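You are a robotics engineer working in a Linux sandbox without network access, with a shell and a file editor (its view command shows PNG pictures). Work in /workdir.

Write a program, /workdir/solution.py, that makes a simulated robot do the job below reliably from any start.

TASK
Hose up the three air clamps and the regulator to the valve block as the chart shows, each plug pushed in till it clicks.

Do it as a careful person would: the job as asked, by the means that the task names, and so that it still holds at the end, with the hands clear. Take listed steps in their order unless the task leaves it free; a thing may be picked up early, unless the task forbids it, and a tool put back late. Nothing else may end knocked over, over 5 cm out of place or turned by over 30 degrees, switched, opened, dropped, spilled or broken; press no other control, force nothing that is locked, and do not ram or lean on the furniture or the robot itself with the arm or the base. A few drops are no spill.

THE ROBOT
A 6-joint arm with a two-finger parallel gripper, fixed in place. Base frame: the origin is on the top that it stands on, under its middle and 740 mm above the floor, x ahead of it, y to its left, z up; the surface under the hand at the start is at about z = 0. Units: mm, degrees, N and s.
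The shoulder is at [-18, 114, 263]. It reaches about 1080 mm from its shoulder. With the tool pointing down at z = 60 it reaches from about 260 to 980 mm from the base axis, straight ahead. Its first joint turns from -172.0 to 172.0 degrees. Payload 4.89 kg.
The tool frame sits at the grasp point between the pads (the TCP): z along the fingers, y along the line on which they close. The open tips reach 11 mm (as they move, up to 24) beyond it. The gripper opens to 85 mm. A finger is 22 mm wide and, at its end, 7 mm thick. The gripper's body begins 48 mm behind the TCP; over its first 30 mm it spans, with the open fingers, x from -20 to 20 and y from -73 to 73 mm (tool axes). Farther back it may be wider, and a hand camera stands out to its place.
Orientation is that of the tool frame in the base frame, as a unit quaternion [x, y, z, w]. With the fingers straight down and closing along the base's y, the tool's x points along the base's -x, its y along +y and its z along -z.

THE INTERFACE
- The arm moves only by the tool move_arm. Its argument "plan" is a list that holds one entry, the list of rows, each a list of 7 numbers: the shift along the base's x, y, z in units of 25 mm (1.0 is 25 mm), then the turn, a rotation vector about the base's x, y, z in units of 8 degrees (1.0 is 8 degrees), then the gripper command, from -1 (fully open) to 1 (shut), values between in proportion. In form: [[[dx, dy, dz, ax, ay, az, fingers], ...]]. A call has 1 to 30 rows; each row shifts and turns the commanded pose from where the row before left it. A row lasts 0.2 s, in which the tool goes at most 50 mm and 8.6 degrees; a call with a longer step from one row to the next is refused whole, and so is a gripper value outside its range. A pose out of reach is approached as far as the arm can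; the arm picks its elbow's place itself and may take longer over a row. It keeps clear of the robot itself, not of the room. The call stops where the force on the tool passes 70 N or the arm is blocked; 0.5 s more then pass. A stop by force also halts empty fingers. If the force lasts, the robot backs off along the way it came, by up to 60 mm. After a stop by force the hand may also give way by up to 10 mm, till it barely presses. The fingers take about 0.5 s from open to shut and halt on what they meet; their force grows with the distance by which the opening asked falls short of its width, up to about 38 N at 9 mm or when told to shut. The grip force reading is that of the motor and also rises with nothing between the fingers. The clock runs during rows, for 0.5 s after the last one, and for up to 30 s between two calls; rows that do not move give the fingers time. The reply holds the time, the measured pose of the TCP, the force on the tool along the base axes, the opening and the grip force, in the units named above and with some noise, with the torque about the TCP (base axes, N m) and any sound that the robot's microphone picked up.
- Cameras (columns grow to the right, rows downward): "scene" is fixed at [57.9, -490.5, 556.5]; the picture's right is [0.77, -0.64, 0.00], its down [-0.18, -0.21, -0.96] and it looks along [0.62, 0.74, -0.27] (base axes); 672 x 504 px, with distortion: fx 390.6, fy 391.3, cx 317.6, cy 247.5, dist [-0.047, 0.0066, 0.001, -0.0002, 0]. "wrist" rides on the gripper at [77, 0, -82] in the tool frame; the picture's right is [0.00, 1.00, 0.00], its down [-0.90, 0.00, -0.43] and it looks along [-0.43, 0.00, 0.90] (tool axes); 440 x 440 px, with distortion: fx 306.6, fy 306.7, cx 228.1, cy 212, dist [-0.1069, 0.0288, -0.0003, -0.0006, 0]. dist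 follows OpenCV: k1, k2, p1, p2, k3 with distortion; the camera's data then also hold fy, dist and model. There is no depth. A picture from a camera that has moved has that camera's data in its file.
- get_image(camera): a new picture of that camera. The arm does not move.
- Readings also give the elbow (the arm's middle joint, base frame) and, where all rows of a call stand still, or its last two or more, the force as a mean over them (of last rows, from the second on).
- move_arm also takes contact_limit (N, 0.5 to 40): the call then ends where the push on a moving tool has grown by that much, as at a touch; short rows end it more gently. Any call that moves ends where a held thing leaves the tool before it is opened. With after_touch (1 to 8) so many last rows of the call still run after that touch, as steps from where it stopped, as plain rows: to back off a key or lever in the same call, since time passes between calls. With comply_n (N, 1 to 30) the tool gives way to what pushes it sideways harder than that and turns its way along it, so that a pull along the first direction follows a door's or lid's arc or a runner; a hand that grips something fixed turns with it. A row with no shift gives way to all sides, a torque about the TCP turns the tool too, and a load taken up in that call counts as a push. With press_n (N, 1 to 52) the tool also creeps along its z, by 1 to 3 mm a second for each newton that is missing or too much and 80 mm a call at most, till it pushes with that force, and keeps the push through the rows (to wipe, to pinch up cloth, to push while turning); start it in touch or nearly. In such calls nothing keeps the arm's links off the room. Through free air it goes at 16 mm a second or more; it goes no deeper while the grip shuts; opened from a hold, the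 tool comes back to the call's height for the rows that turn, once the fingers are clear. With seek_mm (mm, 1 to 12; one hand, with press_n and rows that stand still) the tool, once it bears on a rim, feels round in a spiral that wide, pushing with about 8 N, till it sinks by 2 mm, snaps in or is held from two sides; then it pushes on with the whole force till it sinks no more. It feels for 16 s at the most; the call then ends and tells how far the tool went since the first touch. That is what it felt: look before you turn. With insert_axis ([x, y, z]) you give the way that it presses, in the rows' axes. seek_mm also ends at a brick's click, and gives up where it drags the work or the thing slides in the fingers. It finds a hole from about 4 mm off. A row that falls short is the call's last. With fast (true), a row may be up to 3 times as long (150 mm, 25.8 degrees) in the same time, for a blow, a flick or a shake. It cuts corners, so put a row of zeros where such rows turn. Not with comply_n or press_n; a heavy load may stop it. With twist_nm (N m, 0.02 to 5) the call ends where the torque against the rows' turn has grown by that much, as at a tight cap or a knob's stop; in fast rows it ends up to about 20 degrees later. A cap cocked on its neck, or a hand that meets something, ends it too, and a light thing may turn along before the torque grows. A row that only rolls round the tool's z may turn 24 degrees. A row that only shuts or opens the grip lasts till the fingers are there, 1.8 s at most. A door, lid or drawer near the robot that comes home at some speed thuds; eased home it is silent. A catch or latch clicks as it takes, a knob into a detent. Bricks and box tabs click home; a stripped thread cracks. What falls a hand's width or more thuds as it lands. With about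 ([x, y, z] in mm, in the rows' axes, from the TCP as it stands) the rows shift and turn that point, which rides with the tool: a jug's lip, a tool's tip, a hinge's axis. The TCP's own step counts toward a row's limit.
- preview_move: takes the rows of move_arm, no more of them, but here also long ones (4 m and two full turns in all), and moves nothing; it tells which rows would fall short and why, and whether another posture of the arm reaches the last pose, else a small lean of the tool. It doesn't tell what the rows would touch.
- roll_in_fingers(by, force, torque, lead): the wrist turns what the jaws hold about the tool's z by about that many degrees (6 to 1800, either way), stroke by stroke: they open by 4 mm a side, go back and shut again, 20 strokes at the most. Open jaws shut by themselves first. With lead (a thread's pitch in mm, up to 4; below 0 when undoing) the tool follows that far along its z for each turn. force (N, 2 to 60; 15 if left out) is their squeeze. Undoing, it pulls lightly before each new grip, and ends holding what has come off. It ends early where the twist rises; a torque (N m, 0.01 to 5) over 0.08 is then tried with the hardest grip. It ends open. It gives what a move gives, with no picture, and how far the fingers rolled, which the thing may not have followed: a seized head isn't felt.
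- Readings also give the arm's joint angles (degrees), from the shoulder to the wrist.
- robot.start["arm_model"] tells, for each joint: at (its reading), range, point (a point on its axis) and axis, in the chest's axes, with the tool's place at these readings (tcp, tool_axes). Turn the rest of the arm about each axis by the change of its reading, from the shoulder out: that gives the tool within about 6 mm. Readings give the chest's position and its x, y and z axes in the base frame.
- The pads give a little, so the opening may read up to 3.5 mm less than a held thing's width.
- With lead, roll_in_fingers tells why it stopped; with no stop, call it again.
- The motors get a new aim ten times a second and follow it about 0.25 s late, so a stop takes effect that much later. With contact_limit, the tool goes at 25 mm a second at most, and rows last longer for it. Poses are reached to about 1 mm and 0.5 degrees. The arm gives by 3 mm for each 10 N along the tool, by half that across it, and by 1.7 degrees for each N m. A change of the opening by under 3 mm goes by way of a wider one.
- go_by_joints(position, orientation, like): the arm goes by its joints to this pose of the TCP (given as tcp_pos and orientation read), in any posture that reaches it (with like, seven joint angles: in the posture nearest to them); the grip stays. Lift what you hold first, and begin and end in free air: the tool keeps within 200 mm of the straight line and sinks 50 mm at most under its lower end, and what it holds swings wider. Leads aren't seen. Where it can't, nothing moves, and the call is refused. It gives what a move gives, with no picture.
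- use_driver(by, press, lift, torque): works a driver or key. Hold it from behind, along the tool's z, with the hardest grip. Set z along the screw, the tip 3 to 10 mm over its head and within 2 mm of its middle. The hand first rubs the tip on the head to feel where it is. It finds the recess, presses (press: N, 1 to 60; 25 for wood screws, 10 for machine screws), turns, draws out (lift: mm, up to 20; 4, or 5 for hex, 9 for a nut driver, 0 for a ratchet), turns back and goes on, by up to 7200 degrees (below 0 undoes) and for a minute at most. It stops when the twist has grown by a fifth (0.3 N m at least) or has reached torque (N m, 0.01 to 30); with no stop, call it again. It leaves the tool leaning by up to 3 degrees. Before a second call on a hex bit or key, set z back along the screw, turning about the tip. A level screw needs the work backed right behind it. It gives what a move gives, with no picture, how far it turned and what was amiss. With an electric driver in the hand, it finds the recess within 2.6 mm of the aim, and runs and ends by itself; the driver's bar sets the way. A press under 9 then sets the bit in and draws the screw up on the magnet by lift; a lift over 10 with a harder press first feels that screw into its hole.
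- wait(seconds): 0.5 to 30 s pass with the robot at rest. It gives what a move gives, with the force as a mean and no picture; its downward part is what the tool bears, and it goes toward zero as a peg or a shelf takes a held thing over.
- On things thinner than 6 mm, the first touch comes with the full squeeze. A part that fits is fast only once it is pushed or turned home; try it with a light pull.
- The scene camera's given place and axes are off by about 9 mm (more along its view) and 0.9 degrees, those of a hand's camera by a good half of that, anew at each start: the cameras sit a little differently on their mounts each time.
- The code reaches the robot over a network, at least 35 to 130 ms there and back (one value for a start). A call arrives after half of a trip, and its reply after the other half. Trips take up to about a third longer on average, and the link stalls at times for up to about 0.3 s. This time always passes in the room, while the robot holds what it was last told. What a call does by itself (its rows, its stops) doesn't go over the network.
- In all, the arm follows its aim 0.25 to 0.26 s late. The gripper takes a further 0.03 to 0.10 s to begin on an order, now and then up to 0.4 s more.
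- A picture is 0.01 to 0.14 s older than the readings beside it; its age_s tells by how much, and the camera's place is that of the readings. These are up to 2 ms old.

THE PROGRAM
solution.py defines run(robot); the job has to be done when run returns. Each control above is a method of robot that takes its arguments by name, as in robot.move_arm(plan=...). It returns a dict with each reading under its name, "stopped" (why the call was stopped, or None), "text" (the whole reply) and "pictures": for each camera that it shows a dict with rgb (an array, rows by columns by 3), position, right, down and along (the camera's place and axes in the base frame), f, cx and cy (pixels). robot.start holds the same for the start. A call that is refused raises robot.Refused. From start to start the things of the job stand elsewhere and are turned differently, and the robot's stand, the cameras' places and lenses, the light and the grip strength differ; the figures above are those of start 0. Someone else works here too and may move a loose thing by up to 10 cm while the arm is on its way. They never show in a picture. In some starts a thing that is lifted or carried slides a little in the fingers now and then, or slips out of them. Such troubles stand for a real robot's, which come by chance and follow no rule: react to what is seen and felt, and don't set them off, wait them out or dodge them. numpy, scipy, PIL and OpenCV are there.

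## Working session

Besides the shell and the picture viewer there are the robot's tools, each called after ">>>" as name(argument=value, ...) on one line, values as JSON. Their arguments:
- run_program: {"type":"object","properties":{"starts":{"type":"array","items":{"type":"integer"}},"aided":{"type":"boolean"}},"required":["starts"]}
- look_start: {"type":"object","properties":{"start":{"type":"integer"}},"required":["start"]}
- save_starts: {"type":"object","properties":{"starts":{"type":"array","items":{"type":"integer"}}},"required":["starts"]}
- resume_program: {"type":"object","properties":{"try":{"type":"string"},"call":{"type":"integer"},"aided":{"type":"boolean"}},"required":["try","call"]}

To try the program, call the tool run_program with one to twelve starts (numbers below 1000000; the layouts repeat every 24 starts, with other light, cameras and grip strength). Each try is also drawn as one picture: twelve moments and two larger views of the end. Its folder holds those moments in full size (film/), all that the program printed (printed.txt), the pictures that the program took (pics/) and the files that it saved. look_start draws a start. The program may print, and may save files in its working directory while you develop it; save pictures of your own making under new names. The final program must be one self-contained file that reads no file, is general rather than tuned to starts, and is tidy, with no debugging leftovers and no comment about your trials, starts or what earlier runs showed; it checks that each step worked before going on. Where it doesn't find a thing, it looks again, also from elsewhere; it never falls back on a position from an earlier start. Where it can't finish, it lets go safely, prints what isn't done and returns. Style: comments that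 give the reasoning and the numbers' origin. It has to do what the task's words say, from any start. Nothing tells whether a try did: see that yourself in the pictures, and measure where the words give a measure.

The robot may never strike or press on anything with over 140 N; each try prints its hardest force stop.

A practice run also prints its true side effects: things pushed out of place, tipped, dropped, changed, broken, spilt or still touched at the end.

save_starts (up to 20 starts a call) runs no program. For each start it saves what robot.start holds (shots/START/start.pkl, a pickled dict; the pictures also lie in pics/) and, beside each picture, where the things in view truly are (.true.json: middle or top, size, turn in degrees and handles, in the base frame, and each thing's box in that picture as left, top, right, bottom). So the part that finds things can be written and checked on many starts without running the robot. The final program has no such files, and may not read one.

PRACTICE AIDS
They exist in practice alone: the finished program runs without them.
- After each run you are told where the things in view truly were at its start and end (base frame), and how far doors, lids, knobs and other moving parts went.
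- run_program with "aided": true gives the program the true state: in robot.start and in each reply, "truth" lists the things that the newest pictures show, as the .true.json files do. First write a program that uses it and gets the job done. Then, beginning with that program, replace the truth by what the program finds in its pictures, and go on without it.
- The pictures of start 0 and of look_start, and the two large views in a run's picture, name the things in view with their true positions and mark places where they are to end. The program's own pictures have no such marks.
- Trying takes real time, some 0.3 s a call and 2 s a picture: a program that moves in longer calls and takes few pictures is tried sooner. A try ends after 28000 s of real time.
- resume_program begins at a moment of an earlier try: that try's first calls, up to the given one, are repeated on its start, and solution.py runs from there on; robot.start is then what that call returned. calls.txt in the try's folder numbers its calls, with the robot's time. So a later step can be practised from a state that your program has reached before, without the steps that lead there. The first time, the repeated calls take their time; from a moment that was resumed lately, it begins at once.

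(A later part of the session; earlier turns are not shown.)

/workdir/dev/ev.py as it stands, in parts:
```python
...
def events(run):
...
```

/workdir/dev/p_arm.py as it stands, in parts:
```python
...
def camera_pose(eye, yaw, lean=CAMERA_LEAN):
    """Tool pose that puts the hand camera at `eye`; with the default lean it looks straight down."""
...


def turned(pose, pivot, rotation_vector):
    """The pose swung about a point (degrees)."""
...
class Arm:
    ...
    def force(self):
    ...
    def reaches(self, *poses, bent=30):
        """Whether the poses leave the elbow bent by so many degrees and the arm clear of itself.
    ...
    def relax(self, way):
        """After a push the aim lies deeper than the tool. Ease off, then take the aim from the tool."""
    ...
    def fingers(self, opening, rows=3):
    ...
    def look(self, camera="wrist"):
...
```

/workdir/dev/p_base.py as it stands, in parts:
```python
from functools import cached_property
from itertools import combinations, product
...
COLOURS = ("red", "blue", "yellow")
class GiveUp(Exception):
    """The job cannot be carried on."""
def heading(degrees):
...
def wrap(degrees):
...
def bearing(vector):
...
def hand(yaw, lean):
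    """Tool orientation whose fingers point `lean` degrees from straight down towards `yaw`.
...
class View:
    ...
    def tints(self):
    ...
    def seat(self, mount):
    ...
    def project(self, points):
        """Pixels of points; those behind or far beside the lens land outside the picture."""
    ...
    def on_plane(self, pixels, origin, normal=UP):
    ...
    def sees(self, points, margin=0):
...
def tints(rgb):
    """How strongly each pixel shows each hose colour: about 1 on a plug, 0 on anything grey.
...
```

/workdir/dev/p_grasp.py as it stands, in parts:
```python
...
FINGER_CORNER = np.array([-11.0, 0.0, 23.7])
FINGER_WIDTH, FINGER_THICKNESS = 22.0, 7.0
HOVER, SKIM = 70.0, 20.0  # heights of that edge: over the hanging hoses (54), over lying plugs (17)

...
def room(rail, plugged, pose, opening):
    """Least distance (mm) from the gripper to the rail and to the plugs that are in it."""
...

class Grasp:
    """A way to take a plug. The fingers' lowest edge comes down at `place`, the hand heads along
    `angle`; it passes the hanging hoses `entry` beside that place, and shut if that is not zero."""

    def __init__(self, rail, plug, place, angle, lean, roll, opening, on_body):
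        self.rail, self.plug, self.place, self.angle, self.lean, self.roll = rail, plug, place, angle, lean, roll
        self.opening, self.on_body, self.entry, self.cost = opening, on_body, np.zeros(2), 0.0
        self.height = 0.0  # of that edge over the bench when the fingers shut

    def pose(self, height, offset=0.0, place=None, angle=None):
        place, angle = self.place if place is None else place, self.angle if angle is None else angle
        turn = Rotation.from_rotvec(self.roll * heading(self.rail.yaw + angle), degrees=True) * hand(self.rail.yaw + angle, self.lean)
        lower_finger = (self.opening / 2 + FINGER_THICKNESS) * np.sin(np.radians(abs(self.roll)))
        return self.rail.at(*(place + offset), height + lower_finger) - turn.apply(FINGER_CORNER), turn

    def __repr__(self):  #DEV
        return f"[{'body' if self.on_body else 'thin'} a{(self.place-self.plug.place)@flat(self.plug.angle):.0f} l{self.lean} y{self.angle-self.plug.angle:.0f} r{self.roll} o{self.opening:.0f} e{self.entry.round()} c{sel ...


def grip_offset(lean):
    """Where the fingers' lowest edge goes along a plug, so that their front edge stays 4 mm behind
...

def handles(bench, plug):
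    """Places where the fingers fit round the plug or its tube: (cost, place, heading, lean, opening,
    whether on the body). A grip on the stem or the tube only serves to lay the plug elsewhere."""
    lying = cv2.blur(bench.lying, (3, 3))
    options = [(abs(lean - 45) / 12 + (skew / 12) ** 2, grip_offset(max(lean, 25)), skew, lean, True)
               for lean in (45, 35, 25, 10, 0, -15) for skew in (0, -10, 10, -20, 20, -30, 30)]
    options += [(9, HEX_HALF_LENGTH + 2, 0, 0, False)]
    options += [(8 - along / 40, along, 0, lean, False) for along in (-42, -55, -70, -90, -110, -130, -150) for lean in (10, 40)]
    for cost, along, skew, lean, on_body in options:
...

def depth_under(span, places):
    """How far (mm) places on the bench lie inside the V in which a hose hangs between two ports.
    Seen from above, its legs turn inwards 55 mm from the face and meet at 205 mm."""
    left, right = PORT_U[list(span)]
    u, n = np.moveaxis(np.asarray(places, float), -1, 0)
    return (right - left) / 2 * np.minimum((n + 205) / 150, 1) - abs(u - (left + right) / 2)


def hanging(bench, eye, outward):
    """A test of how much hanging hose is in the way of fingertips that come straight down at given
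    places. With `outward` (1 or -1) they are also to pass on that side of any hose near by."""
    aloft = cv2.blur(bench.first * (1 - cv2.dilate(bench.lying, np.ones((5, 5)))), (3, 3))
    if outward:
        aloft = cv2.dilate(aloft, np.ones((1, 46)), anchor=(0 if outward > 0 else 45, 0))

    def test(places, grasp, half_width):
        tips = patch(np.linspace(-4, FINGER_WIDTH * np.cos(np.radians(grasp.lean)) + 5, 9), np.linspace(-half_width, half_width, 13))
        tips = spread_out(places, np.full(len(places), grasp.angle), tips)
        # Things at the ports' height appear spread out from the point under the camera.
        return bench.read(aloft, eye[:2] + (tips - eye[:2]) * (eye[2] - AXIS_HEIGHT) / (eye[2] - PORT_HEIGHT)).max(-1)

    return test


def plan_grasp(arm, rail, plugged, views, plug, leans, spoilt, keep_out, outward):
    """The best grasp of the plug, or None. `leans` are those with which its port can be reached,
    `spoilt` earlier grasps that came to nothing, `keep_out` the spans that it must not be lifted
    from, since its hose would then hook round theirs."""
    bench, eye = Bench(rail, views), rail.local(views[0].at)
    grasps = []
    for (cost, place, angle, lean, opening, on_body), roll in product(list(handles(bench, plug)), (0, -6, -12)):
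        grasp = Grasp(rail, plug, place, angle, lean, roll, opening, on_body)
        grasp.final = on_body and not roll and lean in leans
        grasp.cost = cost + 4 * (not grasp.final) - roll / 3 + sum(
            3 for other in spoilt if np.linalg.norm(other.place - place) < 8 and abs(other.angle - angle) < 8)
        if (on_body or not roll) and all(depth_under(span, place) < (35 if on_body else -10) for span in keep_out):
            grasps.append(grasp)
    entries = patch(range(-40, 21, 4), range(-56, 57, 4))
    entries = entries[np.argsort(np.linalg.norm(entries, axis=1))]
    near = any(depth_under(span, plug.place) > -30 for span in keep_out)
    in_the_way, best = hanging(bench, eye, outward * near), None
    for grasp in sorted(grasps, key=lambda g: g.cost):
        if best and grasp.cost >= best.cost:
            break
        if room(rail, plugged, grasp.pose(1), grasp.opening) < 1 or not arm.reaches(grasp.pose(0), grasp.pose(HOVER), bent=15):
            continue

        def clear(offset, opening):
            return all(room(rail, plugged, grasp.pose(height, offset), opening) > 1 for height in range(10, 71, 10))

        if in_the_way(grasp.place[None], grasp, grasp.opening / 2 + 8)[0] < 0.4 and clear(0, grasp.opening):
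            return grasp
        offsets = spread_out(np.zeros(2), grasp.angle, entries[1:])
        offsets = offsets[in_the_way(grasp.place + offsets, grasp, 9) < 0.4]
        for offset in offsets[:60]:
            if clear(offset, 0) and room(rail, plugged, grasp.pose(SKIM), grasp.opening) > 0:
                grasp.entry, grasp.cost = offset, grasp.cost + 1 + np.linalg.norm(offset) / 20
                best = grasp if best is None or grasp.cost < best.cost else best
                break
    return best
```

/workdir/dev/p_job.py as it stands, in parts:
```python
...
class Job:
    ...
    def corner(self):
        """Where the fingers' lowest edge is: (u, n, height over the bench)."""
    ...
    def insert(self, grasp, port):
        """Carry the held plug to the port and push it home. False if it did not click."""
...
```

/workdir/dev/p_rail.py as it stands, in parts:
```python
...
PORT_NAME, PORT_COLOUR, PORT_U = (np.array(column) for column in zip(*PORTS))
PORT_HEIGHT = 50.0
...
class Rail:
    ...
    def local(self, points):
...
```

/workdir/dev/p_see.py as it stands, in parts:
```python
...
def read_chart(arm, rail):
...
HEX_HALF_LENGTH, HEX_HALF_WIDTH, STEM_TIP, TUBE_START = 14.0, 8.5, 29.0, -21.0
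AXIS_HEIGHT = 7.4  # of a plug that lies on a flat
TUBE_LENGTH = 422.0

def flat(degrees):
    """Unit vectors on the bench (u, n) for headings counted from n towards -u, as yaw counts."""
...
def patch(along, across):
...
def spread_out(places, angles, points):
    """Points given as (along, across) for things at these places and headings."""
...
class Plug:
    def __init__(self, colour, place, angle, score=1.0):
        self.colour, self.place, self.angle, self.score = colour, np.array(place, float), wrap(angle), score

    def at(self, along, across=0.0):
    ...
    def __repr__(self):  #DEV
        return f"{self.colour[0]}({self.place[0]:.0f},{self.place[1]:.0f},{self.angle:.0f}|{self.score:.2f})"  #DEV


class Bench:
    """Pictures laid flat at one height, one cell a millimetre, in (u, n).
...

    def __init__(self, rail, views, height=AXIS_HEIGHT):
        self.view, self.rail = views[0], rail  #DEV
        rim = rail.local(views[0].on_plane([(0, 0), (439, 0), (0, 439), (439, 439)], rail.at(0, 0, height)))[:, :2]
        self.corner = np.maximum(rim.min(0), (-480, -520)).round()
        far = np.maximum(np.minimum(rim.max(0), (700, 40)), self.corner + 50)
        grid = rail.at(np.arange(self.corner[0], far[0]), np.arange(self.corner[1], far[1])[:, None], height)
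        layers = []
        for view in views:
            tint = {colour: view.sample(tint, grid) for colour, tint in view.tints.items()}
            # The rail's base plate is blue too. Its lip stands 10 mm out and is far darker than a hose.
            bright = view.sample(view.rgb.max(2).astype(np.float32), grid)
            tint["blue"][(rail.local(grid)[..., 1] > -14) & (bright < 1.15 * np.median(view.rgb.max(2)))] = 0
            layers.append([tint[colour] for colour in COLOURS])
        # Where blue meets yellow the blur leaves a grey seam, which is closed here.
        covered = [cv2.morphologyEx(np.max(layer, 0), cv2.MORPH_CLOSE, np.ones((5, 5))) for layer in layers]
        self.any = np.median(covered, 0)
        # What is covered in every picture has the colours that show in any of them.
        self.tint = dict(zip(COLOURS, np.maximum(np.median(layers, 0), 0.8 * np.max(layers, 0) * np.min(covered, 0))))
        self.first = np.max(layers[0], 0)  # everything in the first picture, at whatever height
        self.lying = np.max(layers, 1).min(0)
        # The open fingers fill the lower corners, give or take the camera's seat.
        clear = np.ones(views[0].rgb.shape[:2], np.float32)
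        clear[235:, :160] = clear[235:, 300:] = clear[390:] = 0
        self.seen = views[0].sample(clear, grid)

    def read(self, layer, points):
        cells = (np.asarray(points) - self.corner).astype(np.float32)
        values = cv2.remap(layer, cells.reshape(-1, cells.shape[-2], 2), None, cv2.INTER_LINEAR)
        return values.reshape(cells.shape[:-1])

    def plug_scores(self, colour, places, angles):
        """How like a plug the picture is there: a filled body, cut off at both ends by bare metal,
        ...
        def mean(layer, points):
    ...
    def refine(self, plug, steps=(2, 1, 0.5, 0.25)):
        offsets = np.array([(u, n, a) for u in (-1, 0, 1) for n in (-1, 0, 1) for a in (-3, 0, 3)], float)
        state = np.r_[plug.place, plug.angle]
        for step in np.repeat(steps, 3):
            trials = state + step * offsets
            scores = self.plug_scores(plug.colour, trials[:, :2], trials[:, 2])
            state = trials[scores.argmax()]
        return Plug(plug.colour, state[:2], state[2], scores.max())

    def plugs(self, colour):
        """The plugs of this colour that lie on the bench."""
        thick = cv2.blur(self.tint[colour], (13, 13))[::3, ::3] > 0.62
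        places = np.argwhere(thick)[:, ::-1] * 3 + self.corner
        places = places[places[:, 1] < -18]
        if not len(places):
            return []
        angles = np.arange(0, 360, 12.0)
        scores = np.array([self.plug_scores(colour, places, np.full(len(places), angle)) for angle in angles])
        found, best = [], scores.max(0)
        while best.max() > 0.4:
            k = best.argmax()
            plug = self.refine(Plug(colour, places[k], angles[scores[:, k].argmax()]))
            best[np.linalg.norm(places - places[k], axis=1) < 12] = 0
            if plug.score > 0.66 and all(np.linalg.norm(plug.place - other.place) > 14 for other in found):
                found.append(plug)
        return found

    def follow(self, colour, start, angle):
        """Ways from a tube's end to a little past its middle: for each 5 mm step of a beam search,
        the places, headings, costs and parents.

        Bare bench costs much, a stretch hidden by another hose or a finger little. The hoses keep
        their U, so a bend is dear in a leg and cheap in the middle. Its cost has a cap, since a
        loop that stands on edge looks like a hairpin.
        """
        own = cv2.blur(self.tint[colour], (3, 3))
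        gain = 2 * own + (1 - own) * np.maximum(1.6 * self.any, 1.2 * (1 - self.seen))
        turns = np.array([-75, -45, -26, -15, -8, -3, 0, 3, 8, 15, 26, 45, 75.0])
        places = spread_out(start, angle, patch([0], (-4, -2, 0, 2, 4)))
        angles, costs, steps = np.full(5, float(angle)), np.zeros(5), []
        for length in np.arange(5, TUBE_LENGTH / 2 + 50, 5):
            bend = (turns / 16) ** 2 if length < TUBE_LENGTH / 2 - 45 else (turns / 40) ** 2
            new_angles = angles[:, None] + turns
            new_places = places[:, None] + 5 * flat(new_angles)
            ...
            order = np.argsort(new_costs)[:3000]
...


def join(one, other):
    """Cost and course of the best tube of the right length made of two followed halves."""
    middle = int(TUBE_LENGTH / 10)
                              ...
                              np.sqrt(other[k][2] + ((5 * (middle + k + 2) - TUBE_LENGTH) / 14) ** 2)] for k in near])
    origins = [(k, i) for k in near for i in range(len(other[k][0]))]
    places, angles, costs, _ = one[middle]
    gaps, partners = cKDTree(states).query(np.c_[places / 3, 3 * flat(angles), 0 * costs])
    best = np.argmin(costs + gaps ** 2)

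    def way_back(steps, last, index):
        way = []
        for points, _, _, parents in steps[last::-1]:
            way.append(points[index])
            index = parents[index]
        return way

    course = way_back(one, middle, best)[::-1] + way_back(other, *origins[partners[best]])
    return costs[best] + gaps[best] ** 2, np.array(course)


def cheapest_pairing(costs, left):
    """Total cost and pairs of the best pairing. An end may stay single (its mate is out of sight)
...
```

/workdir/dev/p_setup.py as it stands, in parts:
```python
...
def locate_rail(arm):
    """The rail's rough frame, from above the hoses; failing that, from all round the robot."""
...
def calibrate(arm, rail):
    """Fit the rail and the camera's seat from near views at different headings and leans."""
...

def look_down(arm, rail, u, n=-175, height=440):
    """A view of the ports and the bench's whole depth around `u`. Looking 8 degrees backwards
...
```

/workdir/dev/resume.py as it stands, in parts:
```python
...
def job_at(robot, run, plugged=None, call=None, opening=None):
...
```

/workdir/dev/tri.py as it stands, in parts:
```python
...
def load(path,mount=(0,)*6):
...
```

```bash
cd /workdir/dev && mkdir -p bak && cp p_*.py bak/ && python3 - <<'EOF'
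s=open('p_see.py').read()
s=s.replace("""    def __init__(self, colour, place, angle, score=1.0):
        self.colour, self.place, self.angle, self.score = colour, np.array(place, float), wrap(angle), score
""","""    def __init__(self, colour, place, angle, height=AXIS_HEIGHT, score=1.0):
        self.colour, self.place, self.angle = colour, np.array(place, float), wrap(angle)
        self.height, self.score = height, score
""")
s=s.replace("""{self.angle:.0f}|{self.score:.2f})"  #DEV""","""{self.angle:.0f}{'' if self.height == AXIS_HEIGHT else f',z{self.height:.0f}'}|{self.score:.2f})"  #DEV""")
a=s.index("    def __init__(self, rail, views, height=AXIS_HEIGHT):"); b=s.index("    def read(self, layer, points):")
s=s[:a]+'''    def __init__(self, rail, views, height=AXIS_HEIGHT):
        self.view, self.rail = views[0], rail  #DEV
        self.height = height
        rim = rail.local(views[0].on_plane([(0, 0), (439, 0), (0, 439), (439, 439)], rail.at(0, 0, height)))[:, :2]
        self.corner = np.maximum(rim.min(0), (-480, -440)).round()
        far = np.maximum(np.minimum(rim.max(0), (700, 20)), self.corner + 50)
        us, ns = np.arange(self.corner[0], far[0]), np.arange(self.corner[1], far[1])
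        maps = [view.project(rail.at(us, ns[:, None], height)).astype(np.float32) for view in views]
        layers = []
        for view, pixels in zip(views, maps):
            tint = {colour: cv2.remap(tint, pixels, None, cv2.INTER_LINEAR) for colour, tint in view.tints.items()}
            # The rail's base plate is blue too. Its lip stands 10 mm out and is far darker than a hose.
            bright = cv2.remap(view.rgb.max(2), pixels, None, cv2.INTER_LINEAR)
            tint["blue"][(ns[:, None] > -14) & (bright < 1.15 * np.median(view.rgb.max(2)))] = 0
            layers.append([tint[colour] for colour in COLOURS])
        # Where blue meets yellow the blur leaves a grey seam, which is closed here.
        covered = [cv2.morphologyEx(np.max(layer, 0), cv2.MORPH_CLOSE, np.ones((5, 5))) for layer in layers]
        self.any, self.always = np.median(covered, 0), np.min(covered, 0)
        # What is covered in every picture may have any colour that shows there in one of them.
        self.tint = dict(zip(COLOURS, np.maximum(np.median(layers, 0), 0.8 * np.max(layers, 0) * self.always)))
        self.first = np.max(layers[0], 0)  # everything in the first picture, at whatever height
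        self.lying = np.max(layers, 1).min(0)
        # The open fingers fill the lower corners, give or take the camera's seat.
        clear = np.ones(views[0].rgb.shape[:2], np.float32)
        clear[235:, :160] = clear[235:, 300:] = clear[390:] = 0
        self.seen = cv2.remap(clear, maps[0], None, cv2.INTER_LINEAR)

'''+s[b:]
s=s.replace("return Plug(plug.colour, state[:2], state[2], scores.max())","return Plug(plug.colour, state[:2], state[2], self.height, scores.max())")
a=s.index("    def plugs(self, colour):"); b=s.index("    def follow(self")
s=s[:a]+'''    def plugs(self, colour, near=None):
        """The plugs of this colour at this height, or only those round a given place. Half hidden
        ones score 0.7 or more, tubes that cross 0.65 at most."""
        thick = (cv2.blur(self.any, (13, 13)) > 0.7) & (cv2.blur(self.tint[colour], (13, 13)) > 0.5)
        places = np.argwhere(thick[::3, ::3])[:, ::-1] * 3 + self.corner
        places = places[(places[:, 1] < -18) & (near is None or np.linalg.norm(places - near, axis=1) < 16)]
        if not len(places):
            return []
        angles = np.arange(0, 360, 12.0)
        scores = np.array([self.plug_scores(colour, places, np.full(len(places), angle)) for angle in angles])
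        found, best = [], scores.max(0)
        while best.max() > 0.45:
            k = best.argmax()
            plug = self.refine(Plug(colour, places[k], angles[scores[:, k].argmax()]))
            best[np.linalg.norm(places - places[k], axis=1) < 12] = 0
            if plug.score > 0.68 and all(np.linalg.norm(plug.place - other.place) > 14 for other in found):
                found.append(plug)
        return found

    def sharpness(self, plug):
        """The share of the plug's outline that all pictures fill: near 1 only at its true height."""
        outline = patch(np.linspace(-13, 13, 9), np.linspace(-7.5, 7.5, 9))
        return self.read(self.always, spread_out(plug.place, plug.angle, outline)).mean()

'''+s[b:]
s=s.replace("    def follow(self, colour, start, angle):","    def follow(self, colour, start, angle, reach=TUBE_LENGTH / 2 + 50):")
s=s.replace("np.arange(5, TUBE_LENGTH / 2 + 50, 5)","np.arange(5, reach, 5)")
s=s.replace('''
    def way_back(steps, last, index):
        way = []
        for points, _, _, parents in steps[last::-1]:
            way.append(points[index])
            index = parents[index]
        return way

    course = way_back(one, middle, best)[::-1] + way_back(other, *origins[partners[best]])
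    return costs[best] + gaps[best] ** 2, np.array(course)
''','''    return costs[best] + gaps[best] ** 2
''')
s=s.replace('''def join(one, other):
    """Cost and course of the best tube of the right length made of two followed halves."""''','''def best_course(steps):
    """Places, 5 mm apart, along the cheapest of the followed ways."""
    index, course = np.argmin(steps[-1][2]), []
    for places, _, _, parents in steps[::-1]:
        course.insert(0, places[index])
        index = parents[index]
    return np.array(course)


def join(one, other):
    """Cost of the best tube of the right length made of two followed halves."""''')
s=s.replace("""    origins = [(k, i) for k in near for i in range(len(other[k][0]))]
""","")
s=s.replace("""    gaps, partners = cKDTree(states).query(np.c_[places / 3, 3 * flat(angles), 0 * costs])
    best = np.argmin(costs + gaps ** 2)
    return costs[best] + gaps[best] ** 2
""","""    gaps, _ = cKDTree(states).query(np.c_[places / 3, 3 * flat(angles), 0 * costs])
    return np.min(costs + gaps ** 2)
""")
open('p_see.py','w').write(s)

s=open('p_setup.py').read()
a=s.index("def look_down(")
s=s[:a]+'''def look_down(arm, rail, u):
    """Three views of the ports and the bench's whole depth round `u`, the steepest first.

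    They lie 140 mm apart, which shifts a hanging hose by more than its width against the bench.
    Looking 8 degrees backwards puts nearly everything above the open fingers in the picture.
    """
    def pose(eye_u, n, height):
        eye, roll = rail.at(eye_u, n, height), np.degrees(np.arctan2(0.8 * (eye_u - u), height))
        return turned(camera_pose(eye, rail.yaw, CAMERA_LEAN - 8), eye, roll * rail.n)

    steepest = next((eye_u for eye_u in np.linspace(u, PORT_U.mean(), 12) if arm.reaches(pose(eye_u, -165, 440))), u)
    others = [pose(steepest + aside, n, height) for aside, n, height in
              [(-140, -215, 440), (140, -215, 440), (90, -150, 340), (-280, -165, 440), (280, -165, 440)]]
    views = []
    for each in [other for other in others if arm.reaches(other)][:2] + [pose(steepest, -165, 440)]:
        arm.go(each, opening=85, rest=2)
        views.insert(0, arm.look())
    return views
'''
open('p_setup.py','w').write(s)

s=open('p_grasp.py').read()
a=s.index("class Grasp:"); b=s.index("    def pose(self, height")
s=s[:a]+'''@dataclass
class Grasp:
    """A way to take a plug. The fingers' lowest edge comes down at `place`, the hand heads along
    `angle`; it passes the hanging hoses `entry` beside that place, and shut if that is not zero."""

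    rail: Rail
    plug: Plug
    part: str  # "body", "stem" or "tube"; the last two only serve to lay the plug elsewhere
    cost: float
    place: np.ndarray
    angle: float
    lean: float
    opening: float
    tight: bool = False  # the fingers first have to wedge a neighbour aside
    roll: float = 0.0
    entry: np.ndarray = field(default_factory=lambda: np.zeros(2))
    final: bool = False  # good enough to plug in with
    height: float = 0.0  # of the lowest edge over the bench when the fingers shut

'''+s[b:]
s=s.replace("""f"[{'body' if self.on_body else 'thin'} a""","""f"[{self.part}{'!' * self.tight} a""")
a=s.index("def handles("); b=s.index("def depth_under(")
s=s[:a]+'''def fit_fingers(bench, taken, centre, angle, along, lean, half):
    """Place, opening and play of fingers that stand round something `half` wide at `centre` and
    clear of what is `taken`, or None."""
    # What a finger covers within 10 mm of the bench, and how much of that is free on each side.
    slope = np.tan(np.radians(max(lean, 1)))
    strip = np.linspace(along - 10 * slope - 1, along + min(FINGER_WIDTH * np.cos(np.radians(lean)), 10 / slope) + 1, 9)
    across, free = np.arange(half + 2.5, half + 15, 0.5), []
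    for side in (-1, 1):
        hit = bench.read(taken, spread_out(centre, angle, patch(strip, side * across))).reshape(len(strip), -1).max(0) > 0.45
        free.append((across[hit.argmax()] if hit.any() else across[-1]) - FINGER_THICKNESS - 1)
    if min(free) < half + 1:
        return None
    return centre + along * flat(angle) + (free[1] - free[0]) / 2 * flat(angle - 90), sum(free), min(free) - half


def handles(rail, bench, single, plug):
    """The grasps for which the fingers fit round the plug or its tube. `single` is the bench as the
    steepest picture alone shows it, for the tube, which may rise from the bench."""
    lying = cv2.blur(bench.lying, (3, 3))
    for lean in (45, 35, 25, 10, 0, -15):
        along, cost = grip_offset(max(lean, 25)), abs(lean - 45) / 12
        yield Grasp(rail, plug, "body", cost + 5, plug.at(along), plug.angle, lean, WEDGE_OPENINGS[-1], tight=True)
        for skew in (0, -10, 10, -20, 20, -30, 30):
            half = HEX_HALF_WIDTH * np.cos(np.radians(skew)) + HEX_HALF_LENGTH * abs(np.sin(np.radians(skew)))
            fit = fit_fingers(bench, lying, plug.place, plug.angle + skew, along, lean, half)
            if fit:
                yield Grasp(rail, plug, "body", cost + (skew / 12) ** 2 + (6.5 - fit[2]) / 3, fit[0], plug.angle + skew, lean, fit[1])
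    fit = fit_fingers(bench, lying, plug.place, plug.angle, HEX_HALF_LENGTH + 2, 0, TUBE_RADIUS)
    if fit:
        yield Grasp(rail, plug, "stem", 9 + (6.5 - fit[2]) / 3, fit[0], plug.angle, 0, fit[1])
    course = best_course(single.follow(plug.colour, plug.at(TUBE_START), plug.angle + 180, 180))
    for k, lean in product(range(4, len(course) - 2, 2), (10, 35)):
        way = course[k - 4] - course[k + 1]
        trials = spread_out(course[k], np.degrees(np.arctan2(-way[0], way[1])), patch([0], np.arange(-4, 4.1, 0.5)))
        angle = np.degrees(np.arctan2(-way[0], way[1]))
        fills = single.read(single.tint[plug.colour], spread_out(trials, np.full(len(trials), angle), patch(range(-4, 21, 4), (-3.5, 0, 3.5)))).mean(1)
        fit = fills.max() > 0.7 and fit_fingers(single, cv2.blur(single.first, (3, 3)), trials[fills.argmax()], angle, 0, lean, TUBE_RADIUS + 1.5)
        if fit:
            yield Grasp(rail, plug, "tube", 8.5 + k / 8 + (6.5 - fit[2]) / 3, fit[0], angle, lean, fit[1])


'''+s[b:]
s=s.replace("""        trials = spread_out(course[k], np.degrees(np.arctan2(-way[0], way[1])), patch([0], np.arange(-4, 4.1, 0.5)))
        angle = np.degrees(np.arctan2(-way[0], way[1]))
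""","""        angle = bearing(way) - 90
        trials = spread_out(course[k], angle, patch([0], np.arange(-4, 4.1, 0.5)))
""")
s=s.replace("HOVER, SKIM = 70.0, 20.0","WEDGE_OPENINGS = (11, 16, 21)  # from just over a plug's top flat (8.5) to clear of its corners (17)\nHOVER, SKIM = 70.0, 20.0")
s=s.replace("""    aloft = cv2.blur(bench.first""","""    aloft = cv2.blur(bench.first""")
s=s.replace("(eye[2] - AXIS_HEIGHT) / (eye[2] - PORT_HEIGHT)","(eye[2] - bench.height) / (eye[2] - PORT_HEIGHT)")
a=s.index("    bench, eye = Bench(rail, views), rail.local"); b=s.index("    entries = patch(")
s=s[:a]+'''    bench, eye, raised = Bench(rail, views, plug.height), rail.local(views[0].at), plug.height - AXIS_HEIGHT
    grasps = []
    for grasp, roll in product(list(handles(rail, bench, Bench(rail, views[:1], plug.height), plug)), (0, -6, -12)):
        on_body = grasp.part == "body"
        final = on_body and not roll and not raised and grasp.lean in leans
        failures = sum(np.linalg.norm(other.place - grasp.place) < 8 and abs(wrap(other.angle - grasp.angle)) < 8 for other in spoilt)
        if (on_body or not roll) and all(depth_under(span, grasp.place) < (35 if on_body else -10) for span in keep_out):
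            grasps.append(replace(grasp, roll=roll, final=final, cost=grasp.cost + 4 * (not final) - roll / 3 + 3 * failures))
'''+s[b:]
s=s.replace("""        if room(rail, plugged, grasp.pose(1), grasp.opening) < 1 or not arm.reaches(grasp.pose(0), grasp.pose(HOVER), bent=15):
            continue
""","""        lowest = raised * (grasp.part != "tube")
        if room(rail, plugged, grasp.pose(lowest + 1), grasp.opening) < 1 or not arm.reaches(grasp.pose(lowest), grasp.pose(HOVER), bent=15):
            continue
""")
s=s.replace("for height in range(10, 71, 10))","for height in np.arange(lowest + 10, 71, 10))")
s=s.replace("""        if in_the_way(grasp.place[None], grasp, grasp.opening / 2 + 8)[0] < 0.4 and clear(0, grasp.opening):
            return grasp
""","""        open_above = grasp.part == "tube" or raised > 20 or in_the_way(grasp.place[None], grasp, grasp.opening / 2 + 8)[0] < 0.4
        if open_above and clear(0, grasp.opening):
            return grasp
        if grasp.part == "tube":
            continue
""")
s=s.replace("room(rail, plugged, grasp.pose(SKIM), grasp.opening) > 0","room(rail, plugged, grasp.pose(lowest + SKIM), grasp.opening) > 0")
open('p_grasp.py','w').write(s)
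s=open('p_see.py').read()
s=s.replace("TUBE_LENGTH = 422.0","TUBE_LENGTH, TUBE_RADIUS = 422.0, 4.0")
open('p_see.py','w').write(s)
s=open('p_base.py').read()
s=s.replace("from functools import cached_property","from dataclasses import dataclass, field, replace\nfrom functools import cached_property")
open('p_base.py','w').write(s)
EOF
sed -n '/^def plan_grasp/,$p' p_grasp.py | head -20 >/dev/null; python3 -c "import p_grasp"
```

```text
(no output)
```

```bash
cd /workdir/dev && cat > p_survey.py <<'EOF'
from p_grasp import *  #DEV


class Survey:
    """The bench from high up: the loose plugs, how their tubes run and what is in the ports."""

    def __init__(self, rail, views):
        self.rail, self.views = rail, views
        self.single = Bench(rail, views[:1])
        # A plug that has come to rest on other hoses is only sharp at its own height.
        self.levels = [Bench(rail, views, height) for height in (AXIS_HEIGHT, 28, PORT_HEIGHT)]
        self.found = {}

    def plugs(self, colour):
        """The loose plugs of this colour."""
        if colour not in self.found:
            def on_bench(place, height):
                return self.rail.local(self.views[0].on_plane(self.views[0].project(self.rail.at(*place, height)), self.rail.origin))[0]

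            taken = [on_bench((u, -HEX_HALF_LENGTH - gap), PORT_HEIGHT) for port, u in enumerate(PORT_U)
                     if PORT_COLOUR[port] == colour and (gap := self.gap(port)) is not None]
            self.found[colour] = []
            plugs = [plug for level in self.levels for plug in level.plugs(colour) if plug.height == AXIS_HEIGHT or plug.score > 0.8]
            for plug in sorted(plugs, key=lambda plug: plug.height / 200 - plug.score):
                spot = on_bench(plug.place, plug.height)
                if all(np.linalg.norm(spot - other) > 15 for other in taken):
                    taken.append(spot)
                    self.found[colour].append(plug)
        return self.found[colour]

    def shows(self, port):
        return all(view.sees(self.rail.at(PORT_U[port], [0, -45], PORT_HEIGHT), 12).all() for view in self.views)

    def gap(self, port):
        """How far the body of the plug in this port stands off the face (mm), or None if it is empty."""
        level, u = self.levels[-1], PORT_U[port]
        backs = np.arange(16, 50, 0.5)
        filled = level.read(level.tint[PORT_COLOUR[port]], spread_out((u, 0), 0, patch(-backs, (-6, -3, 3, 6)))).reshape(-1, 4).mean(1)
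        if filled[:12].mean() < 0.7:
            return None
        return backs[np.argmax(filled < 0.4)] - 2 * HEX_HALF_LENGTH

    def tube_costs(self, colour, ports=()):
        """For each two ends (the loose plugs, then the ports) the cost of a tube between them."""
        plugs, view, rail = self.plugs(colour), self.views[0], self.rail
        ends = [(*plug.at(TUBE_START), plug.height, plug.angle + 180) for plug in plugs]
        ends += [(PORT_U[port], -37, PORT_HEIGHT, 180) for port in ports]
        starts = [rail.local(view.on_plane(view.project(rail.at(*end[:3])), rail.at(0, 0, AXIS_HEIGHT)))[0, :2] for end in ends]
        ways = [self.single.follow(colour, start, end[3]) for start, end in zip(starts, ends)]
        costs = np.zeros((len(ends), len(ends)))
        for i, j in combinations(range(len(ends)), 2):
            # A loose hose springs back to its U, so its ends are seldom far apart.
            apart = np.linalg.norm(starts[i] - starts[j])
            costs[i, j] = costs[j, i] = join(ways[i], ways[j]) + apart / (40 if j >= len(plugs) else 25)
        return costs

    def hoses(self, colour):
        """The loose hoses, each as its plugs that are in sight, the left one first."""
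        plugs = self.plugs(colour)
        pairs = cheapest_pairing(self.tube_costs(colour), list(range(len(plugs))))[1]
        hoses = [[plugs[i], plugs[j]] for i, j in pairs] + [[plug] for k, plug in enumerate(plugs) if k not in np.ravel(pairs)]
        return [sorted(hose, key=lambda plug: plug.place @ sum(flat(each.angle - 90) for each in hose)) for hose in hoses]

    def mate(self, port):
        """The loose plug at the other end of the hose that is in this port, and how much dearer the
        next best explanation of the picture is. None if no plug fits."""
        plugs, costs = self.plugs(PORT_COLOUR[port]), self.tube_costs(PORT_COLOUR[port], [port])
        others = range(len(plugs))
        totals = [costs[-1, k] + cheapest_pairing(costs, [i for i in others if i != k])[0] for k in others]
        totals.append(60 + cheapest_pairing(costs, list(others))[0])
        best, second = np.argsort(totals + [np.inf])[:2]
        print('  mate', *[(p, round(t), round(c)) for p, t, c in zip(plugs, totals, costs[-1]) if t < min(totals) + 40], round(totals[-1]))  #DEV
        return (plugs[best], totals[second] - totals[best]) if best < len(plugs) else (None, 0)
EOF
cat > p_job.py <<'EOF'
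from p_survey import *  #DEV
import pickle  #DEV
LOG = {'ev': [], 'states': [], 'calls': 0}  #DEV
def note(*a):  #DEV
    LOG['ev'].append(a)  #DEV
def save():  #DEV
    for e in LOG['ev']:  #DEV
        for v in (e[1] if isinstance(e[1], list) else [e[1]]): v.__dict__.pop('tints', None)  #DEV
    pickle.dump(LOG, open('log.pkl', 'wb'))  #DEV

CARRY = 68.0  # the fingers' lowest edge on the way to a port: the held plug clears those at 59
PULL_LIMIT = 7.0  # N; a plug comes out of its port at about 9


class Job:
    def __init__(self, robot):
        self.arm = Arm(robot)
        self.rail = calibrate(self.arm, locate_rail(self.arm))
        self.spans = read_chart(self.arm, self.rail)
        self.plugged = set()
        self.floor = 1.0  # the bench's height as the fingers feel it, in the rail's frame
        self.spoilt = []
        LOG.update(rail=self.rail, mount=self.arm.mount, start=dict(robot.start, pictures=None))  #DEV

    def corner(self):
        """Where the fingers' lowest edge is: (u, n, height over the bench)."""
        place, turn = self.arm.pose()
        return self.rail.local(place + turn.apply(FINGER_CORNER)) - self.floor * UP

    def rise(self, height=130):
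        """Straight up from among the hoses, and back from the ports."""
        _, n, z = self.corner()
        if z < height:
            self.arm.shift((height - z) * UP - np.clip(n + 45, 0, 15) * self.rail.n, step=25)

    def done(self):
        return [span for span in self.spans if set(span) <= self.plugged]

    # Looking

    def survey(self, u):
        """Look the bench over round `u`, and strike off the plugs that have come out."""
        self.rise()
        survey = Survey(self.rail, look_down(self.arm, self.rail, u))
        lost = {port for port in self.plugged if survey.shows(port) and survey.gap(port) is None}
        self.plugged -= lost
        print(f"#{len(LOG['ev'])} c{LOG['calls']} t{self.arm.reply['clock']:.0f} survey {u:.0f}", *[f'LOST {p}' for p in lost], *[f"gap{p}={survey.gap(p)}" for p in range(14) if survey.shows(p) and survey.gap(p) is not None and (p not in self.plugged or abs(survey.gap(p)) > 2)])  #DEV
        note('top', survey.views, set(self.plugged)); LOG['states'].append((LOG['calls'], set(self.plugged), self.floor))  #DEV
        return survey

    def inspect(self, plug, behind):
        """Three near views of a plug and its place in them, or None if it is not there any more."""
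        rail, angle = self.rail, np.clip(plug.angle, -35, 35)
        ahead, right = heading(rail.yaw + angle), heading(rail.yaw + angle - 90)
        for lean, roll in product((45, 35, 25, 10, 0), (0, -10, -20, 10, 20)):
            # With the camera 200 mm over the plug, the open fingers stay above the hanging hoses.
            eye = rail.at(*plug.at(-behind), 215)
            poses = [turned(camera_pose(eye + shift, rail.yaw + angle, lean), eye * [1, 1, 0], roll * ahead)
                     for shift in (0, -40 * right - 22 * ahead, 40 * right - 22 * ahead)]
            if self.arm.reaches(*poses, bent=15) and all(room(rail, (), pose, 85) > 5 for pose in poses):
                break
        else:
            return None
        views = []
        for pose in poses[::-1]:
            self.arm.go(pose, opening=85, rest=2)
            views.insert(0, self.arm.look())
        best, sharpest = None, 0
        for height in AXIS_HEIGHT + np.array([0, 7, 14, 21, 28, 36, 44]):
            bench = Bench(rail, views, height)
            for found in bench.plugs(plug.colour, plug.place):
                sharpness = bench.sharpness(found) + found.score / 2 - np.linalg.norm(found.place - plug.place) / 100
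                if sharpness > sharpest + 0.03:
                    best, sharpest = found, sharpness
            if sharpest > 1.35:
                break
        note('hover', views, plug, best, set(self.plugged))  #DEV
        return best and (views, best)

    def find_grasp(self, plug, port, to_plug_in):
        """Look closely at a plug that is meant for this port and plan how to take it."""
        keep_out = [(a, b) for a, b in self.done() if not a < port < b]
        outward = np.sign(port - np.mean(keep_out)) if keep_out else 0
        leans = [lean for lean in (45, 35, 25) if self.port_roll(port, lean) is not None] if to_plug_in else []
        buried = any(depth_under(span, plug.place) > 35 for span in keep_out)
        for behind in (70, 110) if buried else (5, 70):
            seen = self.inspect(plug, behind)
            grasp = seen and plan_grasp(self.arm, self.rail, self.plugged, *seen, leans, self.spoilt, keep_out, outward)
            if not grasp: print('  no grasp', plug, seen and seen[1])  #DEV
            if grasp or not seen:
                return grasp
        return None

    # Taking and laying down

    def height_of(self, grasp):
        return (self.arm.pose()[0] - grasp.pose(self.floor)[0])[2]

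    def holding(self, grasp):
        return self.arm.reply["opening"] > (13 if grasp.part == "body" else 3.5)

    def pick(self, grasp):
        """Carry out a grasp and raise the plug over the lying ones. False if it came up empty."""
        arm, parting = self.arm, grasp.entry.any()
        raised = (grasp.plug.height - AXIS_HEIGHT) * (grasp.part != "tube")
        openings = WEDGE_OPENINGS if grasp.tight else [grasp.opening]

        def pose(height, offset=0.0):
            return grasp.pose(self.floor + height, offset)

        arm.go(pose(HOVER + 10, grasp.entry), opening=0 if parting else openings[0], rest=3)
        down = arm.go(pose(SKIM + raised, grasp.entry), step=5, contact_limit=12)
        if down and parting:
            down = arm.go(pose(SKIM + raised), step=5, contact_limit=PULL_LIMIT)
            arm.fingers(openings[0] * down)
        for opening in openings[1:] * down:
            # The fingers feel their way down the plug's flanks and push the neighbour off as they open.
            arm.go(pose(raised + 5), step=1, contact_limit=2.5)
            print(f'  wedge {self.height_of(grasp):.1f} f{np.linalg.norm(arm.force()):.0f}', end='')  #DEV
            arm.fingers(opening)
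        if down and raised:
            arm.go(pose(raised - 2), step=2, contact_limit=6)
        elif down and (grasp.tight or arm.go(pose(6), step=3, contact_limit=12)):
            arm.go(pose(-4), step=1, contact_limit=4)
            if abs(self.height_of(grasp)) < 2 and not grasp.roll:
                self.floor += self.height_of(grasp) / 2
                arm.shift(0.8 * UP, rest=1)
            else:
                # Hoses that lean on the fingers can feel like the bench.
                arm.go(pose(0.8), step=1.5, contact_limit=8)
        grasp.height = self.height_of(grasp)
        f = arm.force()  #DEV
        low = down and grasp.height < raised + 11
        if low:
            arm.fingers(0, 4)
        width = arm.reply["opening"]
        # The body is 17 mm across its corners and 15 across its flats; stem and tube are 8.
        held = low and (13.5 < width < 20 if grasp.part == "body" else 3.5 < width < 13)
        grasp.final = grasp.final and grasp.height < 3 and width < 18.2
        print("  pick", grasp.plug, grasp, f"h{grasp.height:.1f} f{np.linalg.norm(f):.0f} w{width}", '' if held else 'MISS', '' if grasp.final else 'move')  #DEV
        clear = max(SKIM + raised, grasp.height)
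        if not held:
            note('miss', arm.look())  #DEV
            if low:
                arm.fingers(max(grasp.opening, width + 5))
            self.spoilt.append(grasp)
            arm.go(pose(clear, grasp.entry * (not down)), pose(clear, grasp.entry), pose(CARRY, grasp.entry), step=12)
            return False
        arm.go(pose(clear), step=10)
        return self.holding(grasp)

    def lift(self, grasp):
        """Take the held plug up the way the fingers came, and out from under the plugged ones."""
        way_out = grasp.entry
        if any(abs(PORT_U[port] - grasp.plug.at(20)[0]) < 35 for port in self.plugged):
            way_out = way_out - [0, max(0, grasp.plug.at(STEM_TIP)[1] + way_out[1] + 42)]
        return self.arm.go(*(grasp.pose(self.floor + height, way_out) for height in (SKIM + 4, CARRY)), step=12)

    def lay_down(self, grasp, survey, port, tether=None, outward=0, partner=None, inner_port=None):
        """Lay the held plug where there is room and from where it can go to its port unhooked."""
        rail, plug = self.rail, grasp.plug
        places = plug.place + patch(range(-200, 201, 8), range(-120, 121, 8))
        places = places[(places[:, 1] < -45) & (places[:, 1] > -215) & (places[:, 0] > -260)]
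        angles = np.full(len(places), plug.angle / 3)
        costs = np.linalg.norm(places - plug.place, axis=1) / 100 + np.maximum(places[:, 0] - 400, 0) / 15
        if tether is None:
            costs += np.maximum(places[:, 1] + 80, 0) / 30
        else:
            # The plugged leg runs straight back for 235 mm; the free one swings round its end.
            leg = places - (PORT_U[tether], -235)
            angles = np.degrees(np.arctan2(-leg[:, 0], leg[:, 1]))
            costs += abs(np.linalg.norm(leg, axis=1) - 215) / 8 + abs(leg[:, 0] - 165 * np.sign(port - tether)) / 25
        if partner:
            # Keep to its own side of its hose's other plug, or the hose twists.
            costs += np.maximum(45 - outward * (places[:, 0] - partner.place[0]), 0) / 10
        if inner_port is not None:
            costs += np.maximum(175 - outward * (places[:, 0] - PORT_U[inner_port]), 0) / 8
        for a, b in self.done():
            if not a < port < b or depth_under((a, b), grasp.place) < 0:
                costs += np.maximum(depth_under((a, b), places) + 30, 0) / 5
            else:
                costs += np.maximum(20 - depth_under((a, b), places), 0) / 5
        around = spread_out(places, angles, patch(range(-25, 36, 5), range(-30, 31, 5)))
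        costs += 20 * survey.levels[0].read(survey.levels[0].any, around).mean(1)
        offset = np.array([[(grasp.place - plug.place) @ flat(plug.angle - side) for side in (0, 90)]])
        for k in np.argsort(costs)[:200]:
            spot, angle = spread_out(places[k], angles[k], offset)[0], grasp.angle + angles[k] - plug.angle
            low, high = (grasp.pose(self.floor + height, place=spot, angle=angle) for height in (1.5, CARRY))
            if room(rail, self.plugged, low, 24) > 3 and self.arm.reaches(low, high, bent=15):
                ok = self.arm.go((low[0] + self.corner()[2] * UP, low[1]), step=5, contact_limit=PULL_LIMIT)
                print('  lay', places[k].round(), round(angles[k]), round(costs[k], 1), '' if ok else f'stopped {self.corner().round()}')  #DEV
                break
        self.let_go(grasp)

    def let_go(self, grasp):
        """Set down what is held right where it is, and leave upwards."""
        place, turn = self.arm.aim
        lowest = 1.5 + np.clip(grasp.height - (grasp.plug.height - AXIS_HEIGHT), 0, 10)
        self.arm.go((place - (self.corner()[2] - lowest) * UP, turn), step=4, contact_limit=8)
        self.arm.fingers(self.arm.reply["opening"] + 9)
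        self.arm.shift((CARRY - self.corner()[2]) * UP, step=15)

    # Plugging in

    def port_pose(self, port, lean, roll, gap, lift=0.0):
        """Pose that holds a plug level with the port, its tip `gap` from the face."""
        rail, u = self.rail, PORT_U[port]
        turn = hand(rail.yaw, lean)
        axis = self.floor + PORT_HEIGHT + lift
        corner = rail.at(u, -gap - STEM_TIP + grip_offset(lean), axis - AXIS_HEIGHT + 0.8)
        return turned((corner - turn.apply(FINGER_CORNER), turn), rail.at(u, 0, axis), roll * rail.n)

    def port_roll(self, port, lean):
        """The least roll about the plug with which the arm gets to the port, or None."""
        for roll in (0, -5, -10, -15, -20, -25, -30, 10, 20):
            poses = [self.port_pose(port, lean, roll, gap, lift) for gap, lift in [(8, 0), (-15, 0), (12, 25)]]
            if self.arm.reaches(*poses[:2]) and self.arm.reaches(poses[2], bent=18) and room(self.rail, self.plugged - {port}, poses[1], 24) > -1:
                return roll
        return None

    def push(self, *poses, **options):
        """Press along the port's axis. True if the plug clicked."""
        heard = len(self.arm.sounds)
        self.arm.go(*poses, insert_axis=[float(x) for x in self.rail.n], **options)
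        return any("snap" in sound for sound in self.arm.sounds[heard:])

    def press_home(self, port):
        """For a stem that is in its port but has not clicked: rock it in, then with a new grip further back."""
        arm, rail = self.arm, self.rail
        for regrip in (0, 6):
            if regrip:
                arm.relax(rail.n)
                arm.fingers(24)
                arm.shift(-regrip * rail.n, step=3, rest=1)
                arm.fingers(0, 4)
            here = arm.aim
            rocking = [turned(here, rail.port(port), 2.5 * way) for way in (UP, rail.u, -UP, -rail.u)]
            if self.push(*rocking, here, step=2, rest=8, press_n=30):
                return True
        return False

    def insert(self, grasp, port):
        """Carry the held plug to the port and push it home. False if it did not click."""
        arm, rail = self.arm, self.rail
        roll = self.port_roll(port, grasp.lean)
        above, before = (self.port_pose(port, grasp.lean, roll, gap, lift) for gap, lift in [(12, 25), (8, 0)])
        if not (self.lift(grasp) and arm.go(above, step=5, contact_limit=PULL_LIMIT) and arm.go(before, step=8, rest=2)):
            print('  carry stopped', arm.reply['stopped'], self.corner().round()); note('stuck', arm.look())  #DEV
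            return False
        view, expected = arm.look(), np.array([PORT_U[port], -8 - STEM_TIP])
        seen = Bench(rail, [view], PORT_HEIGHT).refine(Plug(PORT_COLOUR[port], expected, 0))
        miss = seen.place - expected
        note('hand', view, port, seen)  #DEV
        msg = f"  {PORT_NAME[port]} r{roll} seen {miss.round(1)} {seen.angle:.0f} s{seen.score:.2f} f{np.linalg.norm(arm.force()):.1f}"  #DEV
        if seen.score < 0.4 or not self.holding(grasp):
            print(msg, 'BAD')  #DEV
            return False
        # The pads centre the plug better than the picture shows it; only its place along them is read.
        touching, turn = arm.aim[0] + (8 - miss[1]) * rail.n + (grasp.height - 0.8) * UP, arm.aim[1]
        for seek in ({}, {"seek_mm": 5}, {"seek_mm": 9}):
            arm.go((touching - 4 * rail.n, turn), step=5, rest=1)
            clicked = self.push(rest=18, press_n=20, **seek) or bool(seek) and self.push(rest=18, press_n=20)
            # Without a click, a stem that still bears on the face shows under 6 mm of give.
            entered = (arm.pose()[0] - touching) @ rail.n > 8
            msg += f" | {(rail.local(arm.pose()[0]) - rail.local(touching)).round(1)} {clicked}"  #DEV
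            if entered and not clicked:
                clicked = self.press_home(port)
                msg += f" home {clicked}"  #DEV
            arm.relax(rail.n)
            if clicked or not self.holding(grasp):
                break
            note('stuck', arm.look())  #DEV
            arm.shift(((touching - arm.pose()[0]) @ rail.n - 6) * rail.n, step=5)
            if entered:
                break
        print(msg)  #DEV
        if clicked:
            arm.fingers(25)
            arm.shift(28 * UP - 10 * rail.n, step=12)
            self.plugged.add(port)
        return clicked

    # The whole job

    def bring(self, plug, port, survey, to_plug_in=True, **where):
        """Take a plug to its port or, if it cannot be gripped well enough for that, to a better place."""
        grasp = self.find_grasp(plug, port, to_plug_in)
        if not grasp:
            return False
        if self.pick(grasp):
            if grasp.final and not self.insert(grasp, port):
                self.spoilt.append(grasp)
                if self.holding(grasp):
                    self.arm.go((self.arm.aim[0] + (CARRY - self.corner()[2]) * UP - 25 * self.rail.n, self.arm.aim[1]), step=10)
                    self.lay_down(grasp, survey, port, **where)
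            elif not grasp.final:
                self.lay_down(grasp, survey, port, **where)
        return True

    def lane(self, span):
        """Where this span's hose is best taken from, if the hoses are shared out evenly along the rail."""
        rank = sorted(self.spans, key=lambda each: PORT_U[list(each)].mean()).index(span)
        return np.linspace(PORT_U[0], PORT_U[-1], len(self.spans))[rank]

    def first_end(self, span, port, attempt):
        """Work towards getting one end of a loose hose into this port."""
        other, lane = sum(span) - port, self.lane(span)
        outward = np.sign(other - port)
        survey = self.survey(lane + (0, -70, 70)[attempt % 3])
        hoses = survey.hoses(PORT_COLOUR[port])
        off_lane = [abs(np.mean([plug.place[0] for plug in hose]) - lane) + 60 * (2 - len(hose)) for hose in hoses]
        print('  hoses', hoses)  #DEV
        if not hoses or min(off_lane) > 150 + 25 * attempt:
            return
        hose = hoses[np.argmin(off_lane)][::int(outward)]
        if len(hose) == 1:
            # The hidden plug is likely the one under the hoses that are in, so this is the outer one.
            if attempt > 1:
                self.bring(hose[0], other, survey)
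            return
        plug, mate = hose
        aside = dict(outward=outward, partner=plug, inner_port=port if self.done() else None)
        # A free end less than 140 mm aside would be drawn in under the plugs that are already in.
        crowded = outward * (mate.place[0] - PORT_U[port]) < 140 or any(depth_under(s, mate.place) > 0 for s in self.done())
        if self.done() and crowded and attempt < 3 and self.bring(mate, other, survey, False, **aside):
            return
        if not self.bring(plug, port, survey, outward=-outward, partner=mate):
            self.bring(mate, other, survey, False, **aside)

    def second_end(self, span, attempt):
        tether, port = span if span[0] in self.plugged else span[::-1]
        survey = self.survey(PORT_U[tether] + np.sign(port - tether) * (110, 50, 170)[attempt % 3])
        if tether in self.plugged:
            plug, margin = survey.mate(tether)
            if plug and margin > 12 - 3 * attempt:
                self.bring(plug, port, survey, tether=tether)

    def connect(self, span, first, ends=2):
        for attempt in range(6):
            if set(span) & self.plugged:
                break
            self.first_end(span, first, attempt)
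        for attempt in range(6):
            if len(set(span) & self.plugged) != 1 or ends == 1:
                break
            self.second_end(span, attempt)
        save()  #DEV

    def start_core(self, left, right):
        """Connect the two hoses in the middle. A plug lifted from inside a hanging hose to a port
        outside it would hook the two together, so both outermost ports are filled first."""
        self.connect(left, left[0], ends=1)
        mate = left[0] in self.plugged and self.survey(PORT_U[left[0]] + 110).mate(left[0])[0]
        if mate and mate.place[0] > PORT_U[right[0]] + 68:
            # The two free ends would meet; there is room to bring the right hose's left plug over.
            self.connect(right, right[0])
        else:
            self.connect(right, right[1], ends=1)

    def run(self):
        def overlaps(span):
            return sum(a < span[1] and span[0] < b for a, b in self.spans)

        core = sorted(sorted(self.spans, key=overlaps)[-2:])
        centre = PORT_U[np.ravel(core)].mean()
        if not set(core[1]) & self.plugged:  #DEV
            self.start_core(*core)
        for span in core + sorted(set(self.spans) - set(core), key=lambda span: abs(PORT_U[list(span)].mean() - centre)):
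            self.connect(span, min(span, key=lambda port: abs(PORT_U[port] - centre)))
            if not set(span) <= self.plugged: raise GiveUp(f"stuck at {span}")  #DEV


def run(robot, job=None):
    job = job or Job(robot)
    try:
        job.run()
    except GiveUp as reason:
        print('GAVE UP', reason)
    for u in (300, -20):
        job.survey(u)
    print('RESULT', len(job.plugged), job.arm.reply['clock'], [s for s in job.arm.sounds if s != 'snap'])
EOF
cat > x_go.py <<'EOF'
from resume import *
def run(robot):
    run_, call, *rest = open('/workdir/dev/resume.txt').read().split()
    robot.n = 0
    job = job_at(robot, run_, plugged=eval(rest[0]) if rest else None, call=None if rest else int(call))
    p_job.run(robot, job)
EOF
cat > t_sv.py <<'EOF'
from ev import *
import time
for run,i in [('016_start29',13),('016_start33',43),('016_start30',7)]:
    l=events(run); e=l['ev'][i]; t=time.time(); s=Survey(l['rail'],e[1]); t1=time.time()
    print(run,e[2],[s.gap(p) for p in range(14) if s.shows(p)],s.hoses('blue'),s.plugs('yellow'),round(t1-t,1),round(time.time()-t1,1))
    if run[-2:]=='33': print(s.mate(6))
import types
st=pickle.load(open('/workdir/shots/6/start.pkl','rb')); arm=Arm(types.SimpleNamespace(start=st))
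for i in (8,9):
    e=l['ev'][i]; t=time.time(); print(plan_grasp(arm,l['rail'],e[4],e[1],Plug('yellow',e[3][0].place,e[3][0].angle),[45,35,25],[],[],0),time.time()-t)
    b=Bench(l['rail'],e[1]); p=b.plugs('yellow',e[3][0].place)[0]; print(b.sharpness(p),p.score,[g for g in handles(l['rail'],b,Bench(l['rail'],e[1][:1]),p) if g.part!='body'])
EOF
python3 t_sv.py
```

```text
016_start29 {10, 11, 4, 5} [] [[b(318,-65,-16|0.83), b(362,-77,-16|0.97)]] [y(460,-95,2|0.99), y(412,-97,4|0.98), y(50,-134,-16|0.98)] 1.7 0.8
016_start33 {2, 4, 5, 6, 7, 8, 9, 10, 11, 12, 13} [] [[b(-62,-85,51|0.88)]] [] 1.6 0.6
  mate (b(-62,-85,51|0.88), 10, 10) 80
(b(-62,-85,51|0.88), np.float64(69.81375365145422))
016_start30 {11, 4} [] [[b(318,-133,6|0.97), b(364,-128,7|0.97)], [b(-63,-126,-10|0.94)], [b(173,-29,4|0.89)]] [y(-12,-106,8|0.98), y(423,-129,15|0.98), y(468,-118,15|0.98), y(195,-27,-25|0.96), y(34,-100,7|0.89)] 1.5 1.4
[body! a-6 l45 y0 r0 o21 e[0. 0.] c5.0] 0.4753434658050537
0.8549741 0.99423784 [[stem a16 l0 y0 r0.0 o21 e[0. 0.] c9.0]]
[body! a-6 l45 y0 r0 o21 e[0. 0.] c5.0] 0.5029363632202148
0.83677346 0.9647843 [[stem a16 l0 y0 r0.0 o21 e[0. 0.] c9.0]]
```

```bash
cd /workdir/dev && sed -i 's/\[(-140, -215, 440), (140, -215, 440), (90, -150, 340), (-280, -165, 440), (280, -165, 440)\]/[(-140, -180, 440), (140, -180, 440), (90, -130, 340), (-280, -165, 440), (280, -165, 440)]/' p_setup.py && sed -i 's/if sharpest > 1.35:/if sharpest > 1.28:/' p_job.py && sed -i 's/\[0, -45\], PORT_HEIGHT), 12)/[-12, -45], PORT_HEIGHT), 6)/' p_survey.py && echo x_go > current.txt && echo "016_start30 0 {4,11}" > resume.txt
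```

```text
(no output)
```

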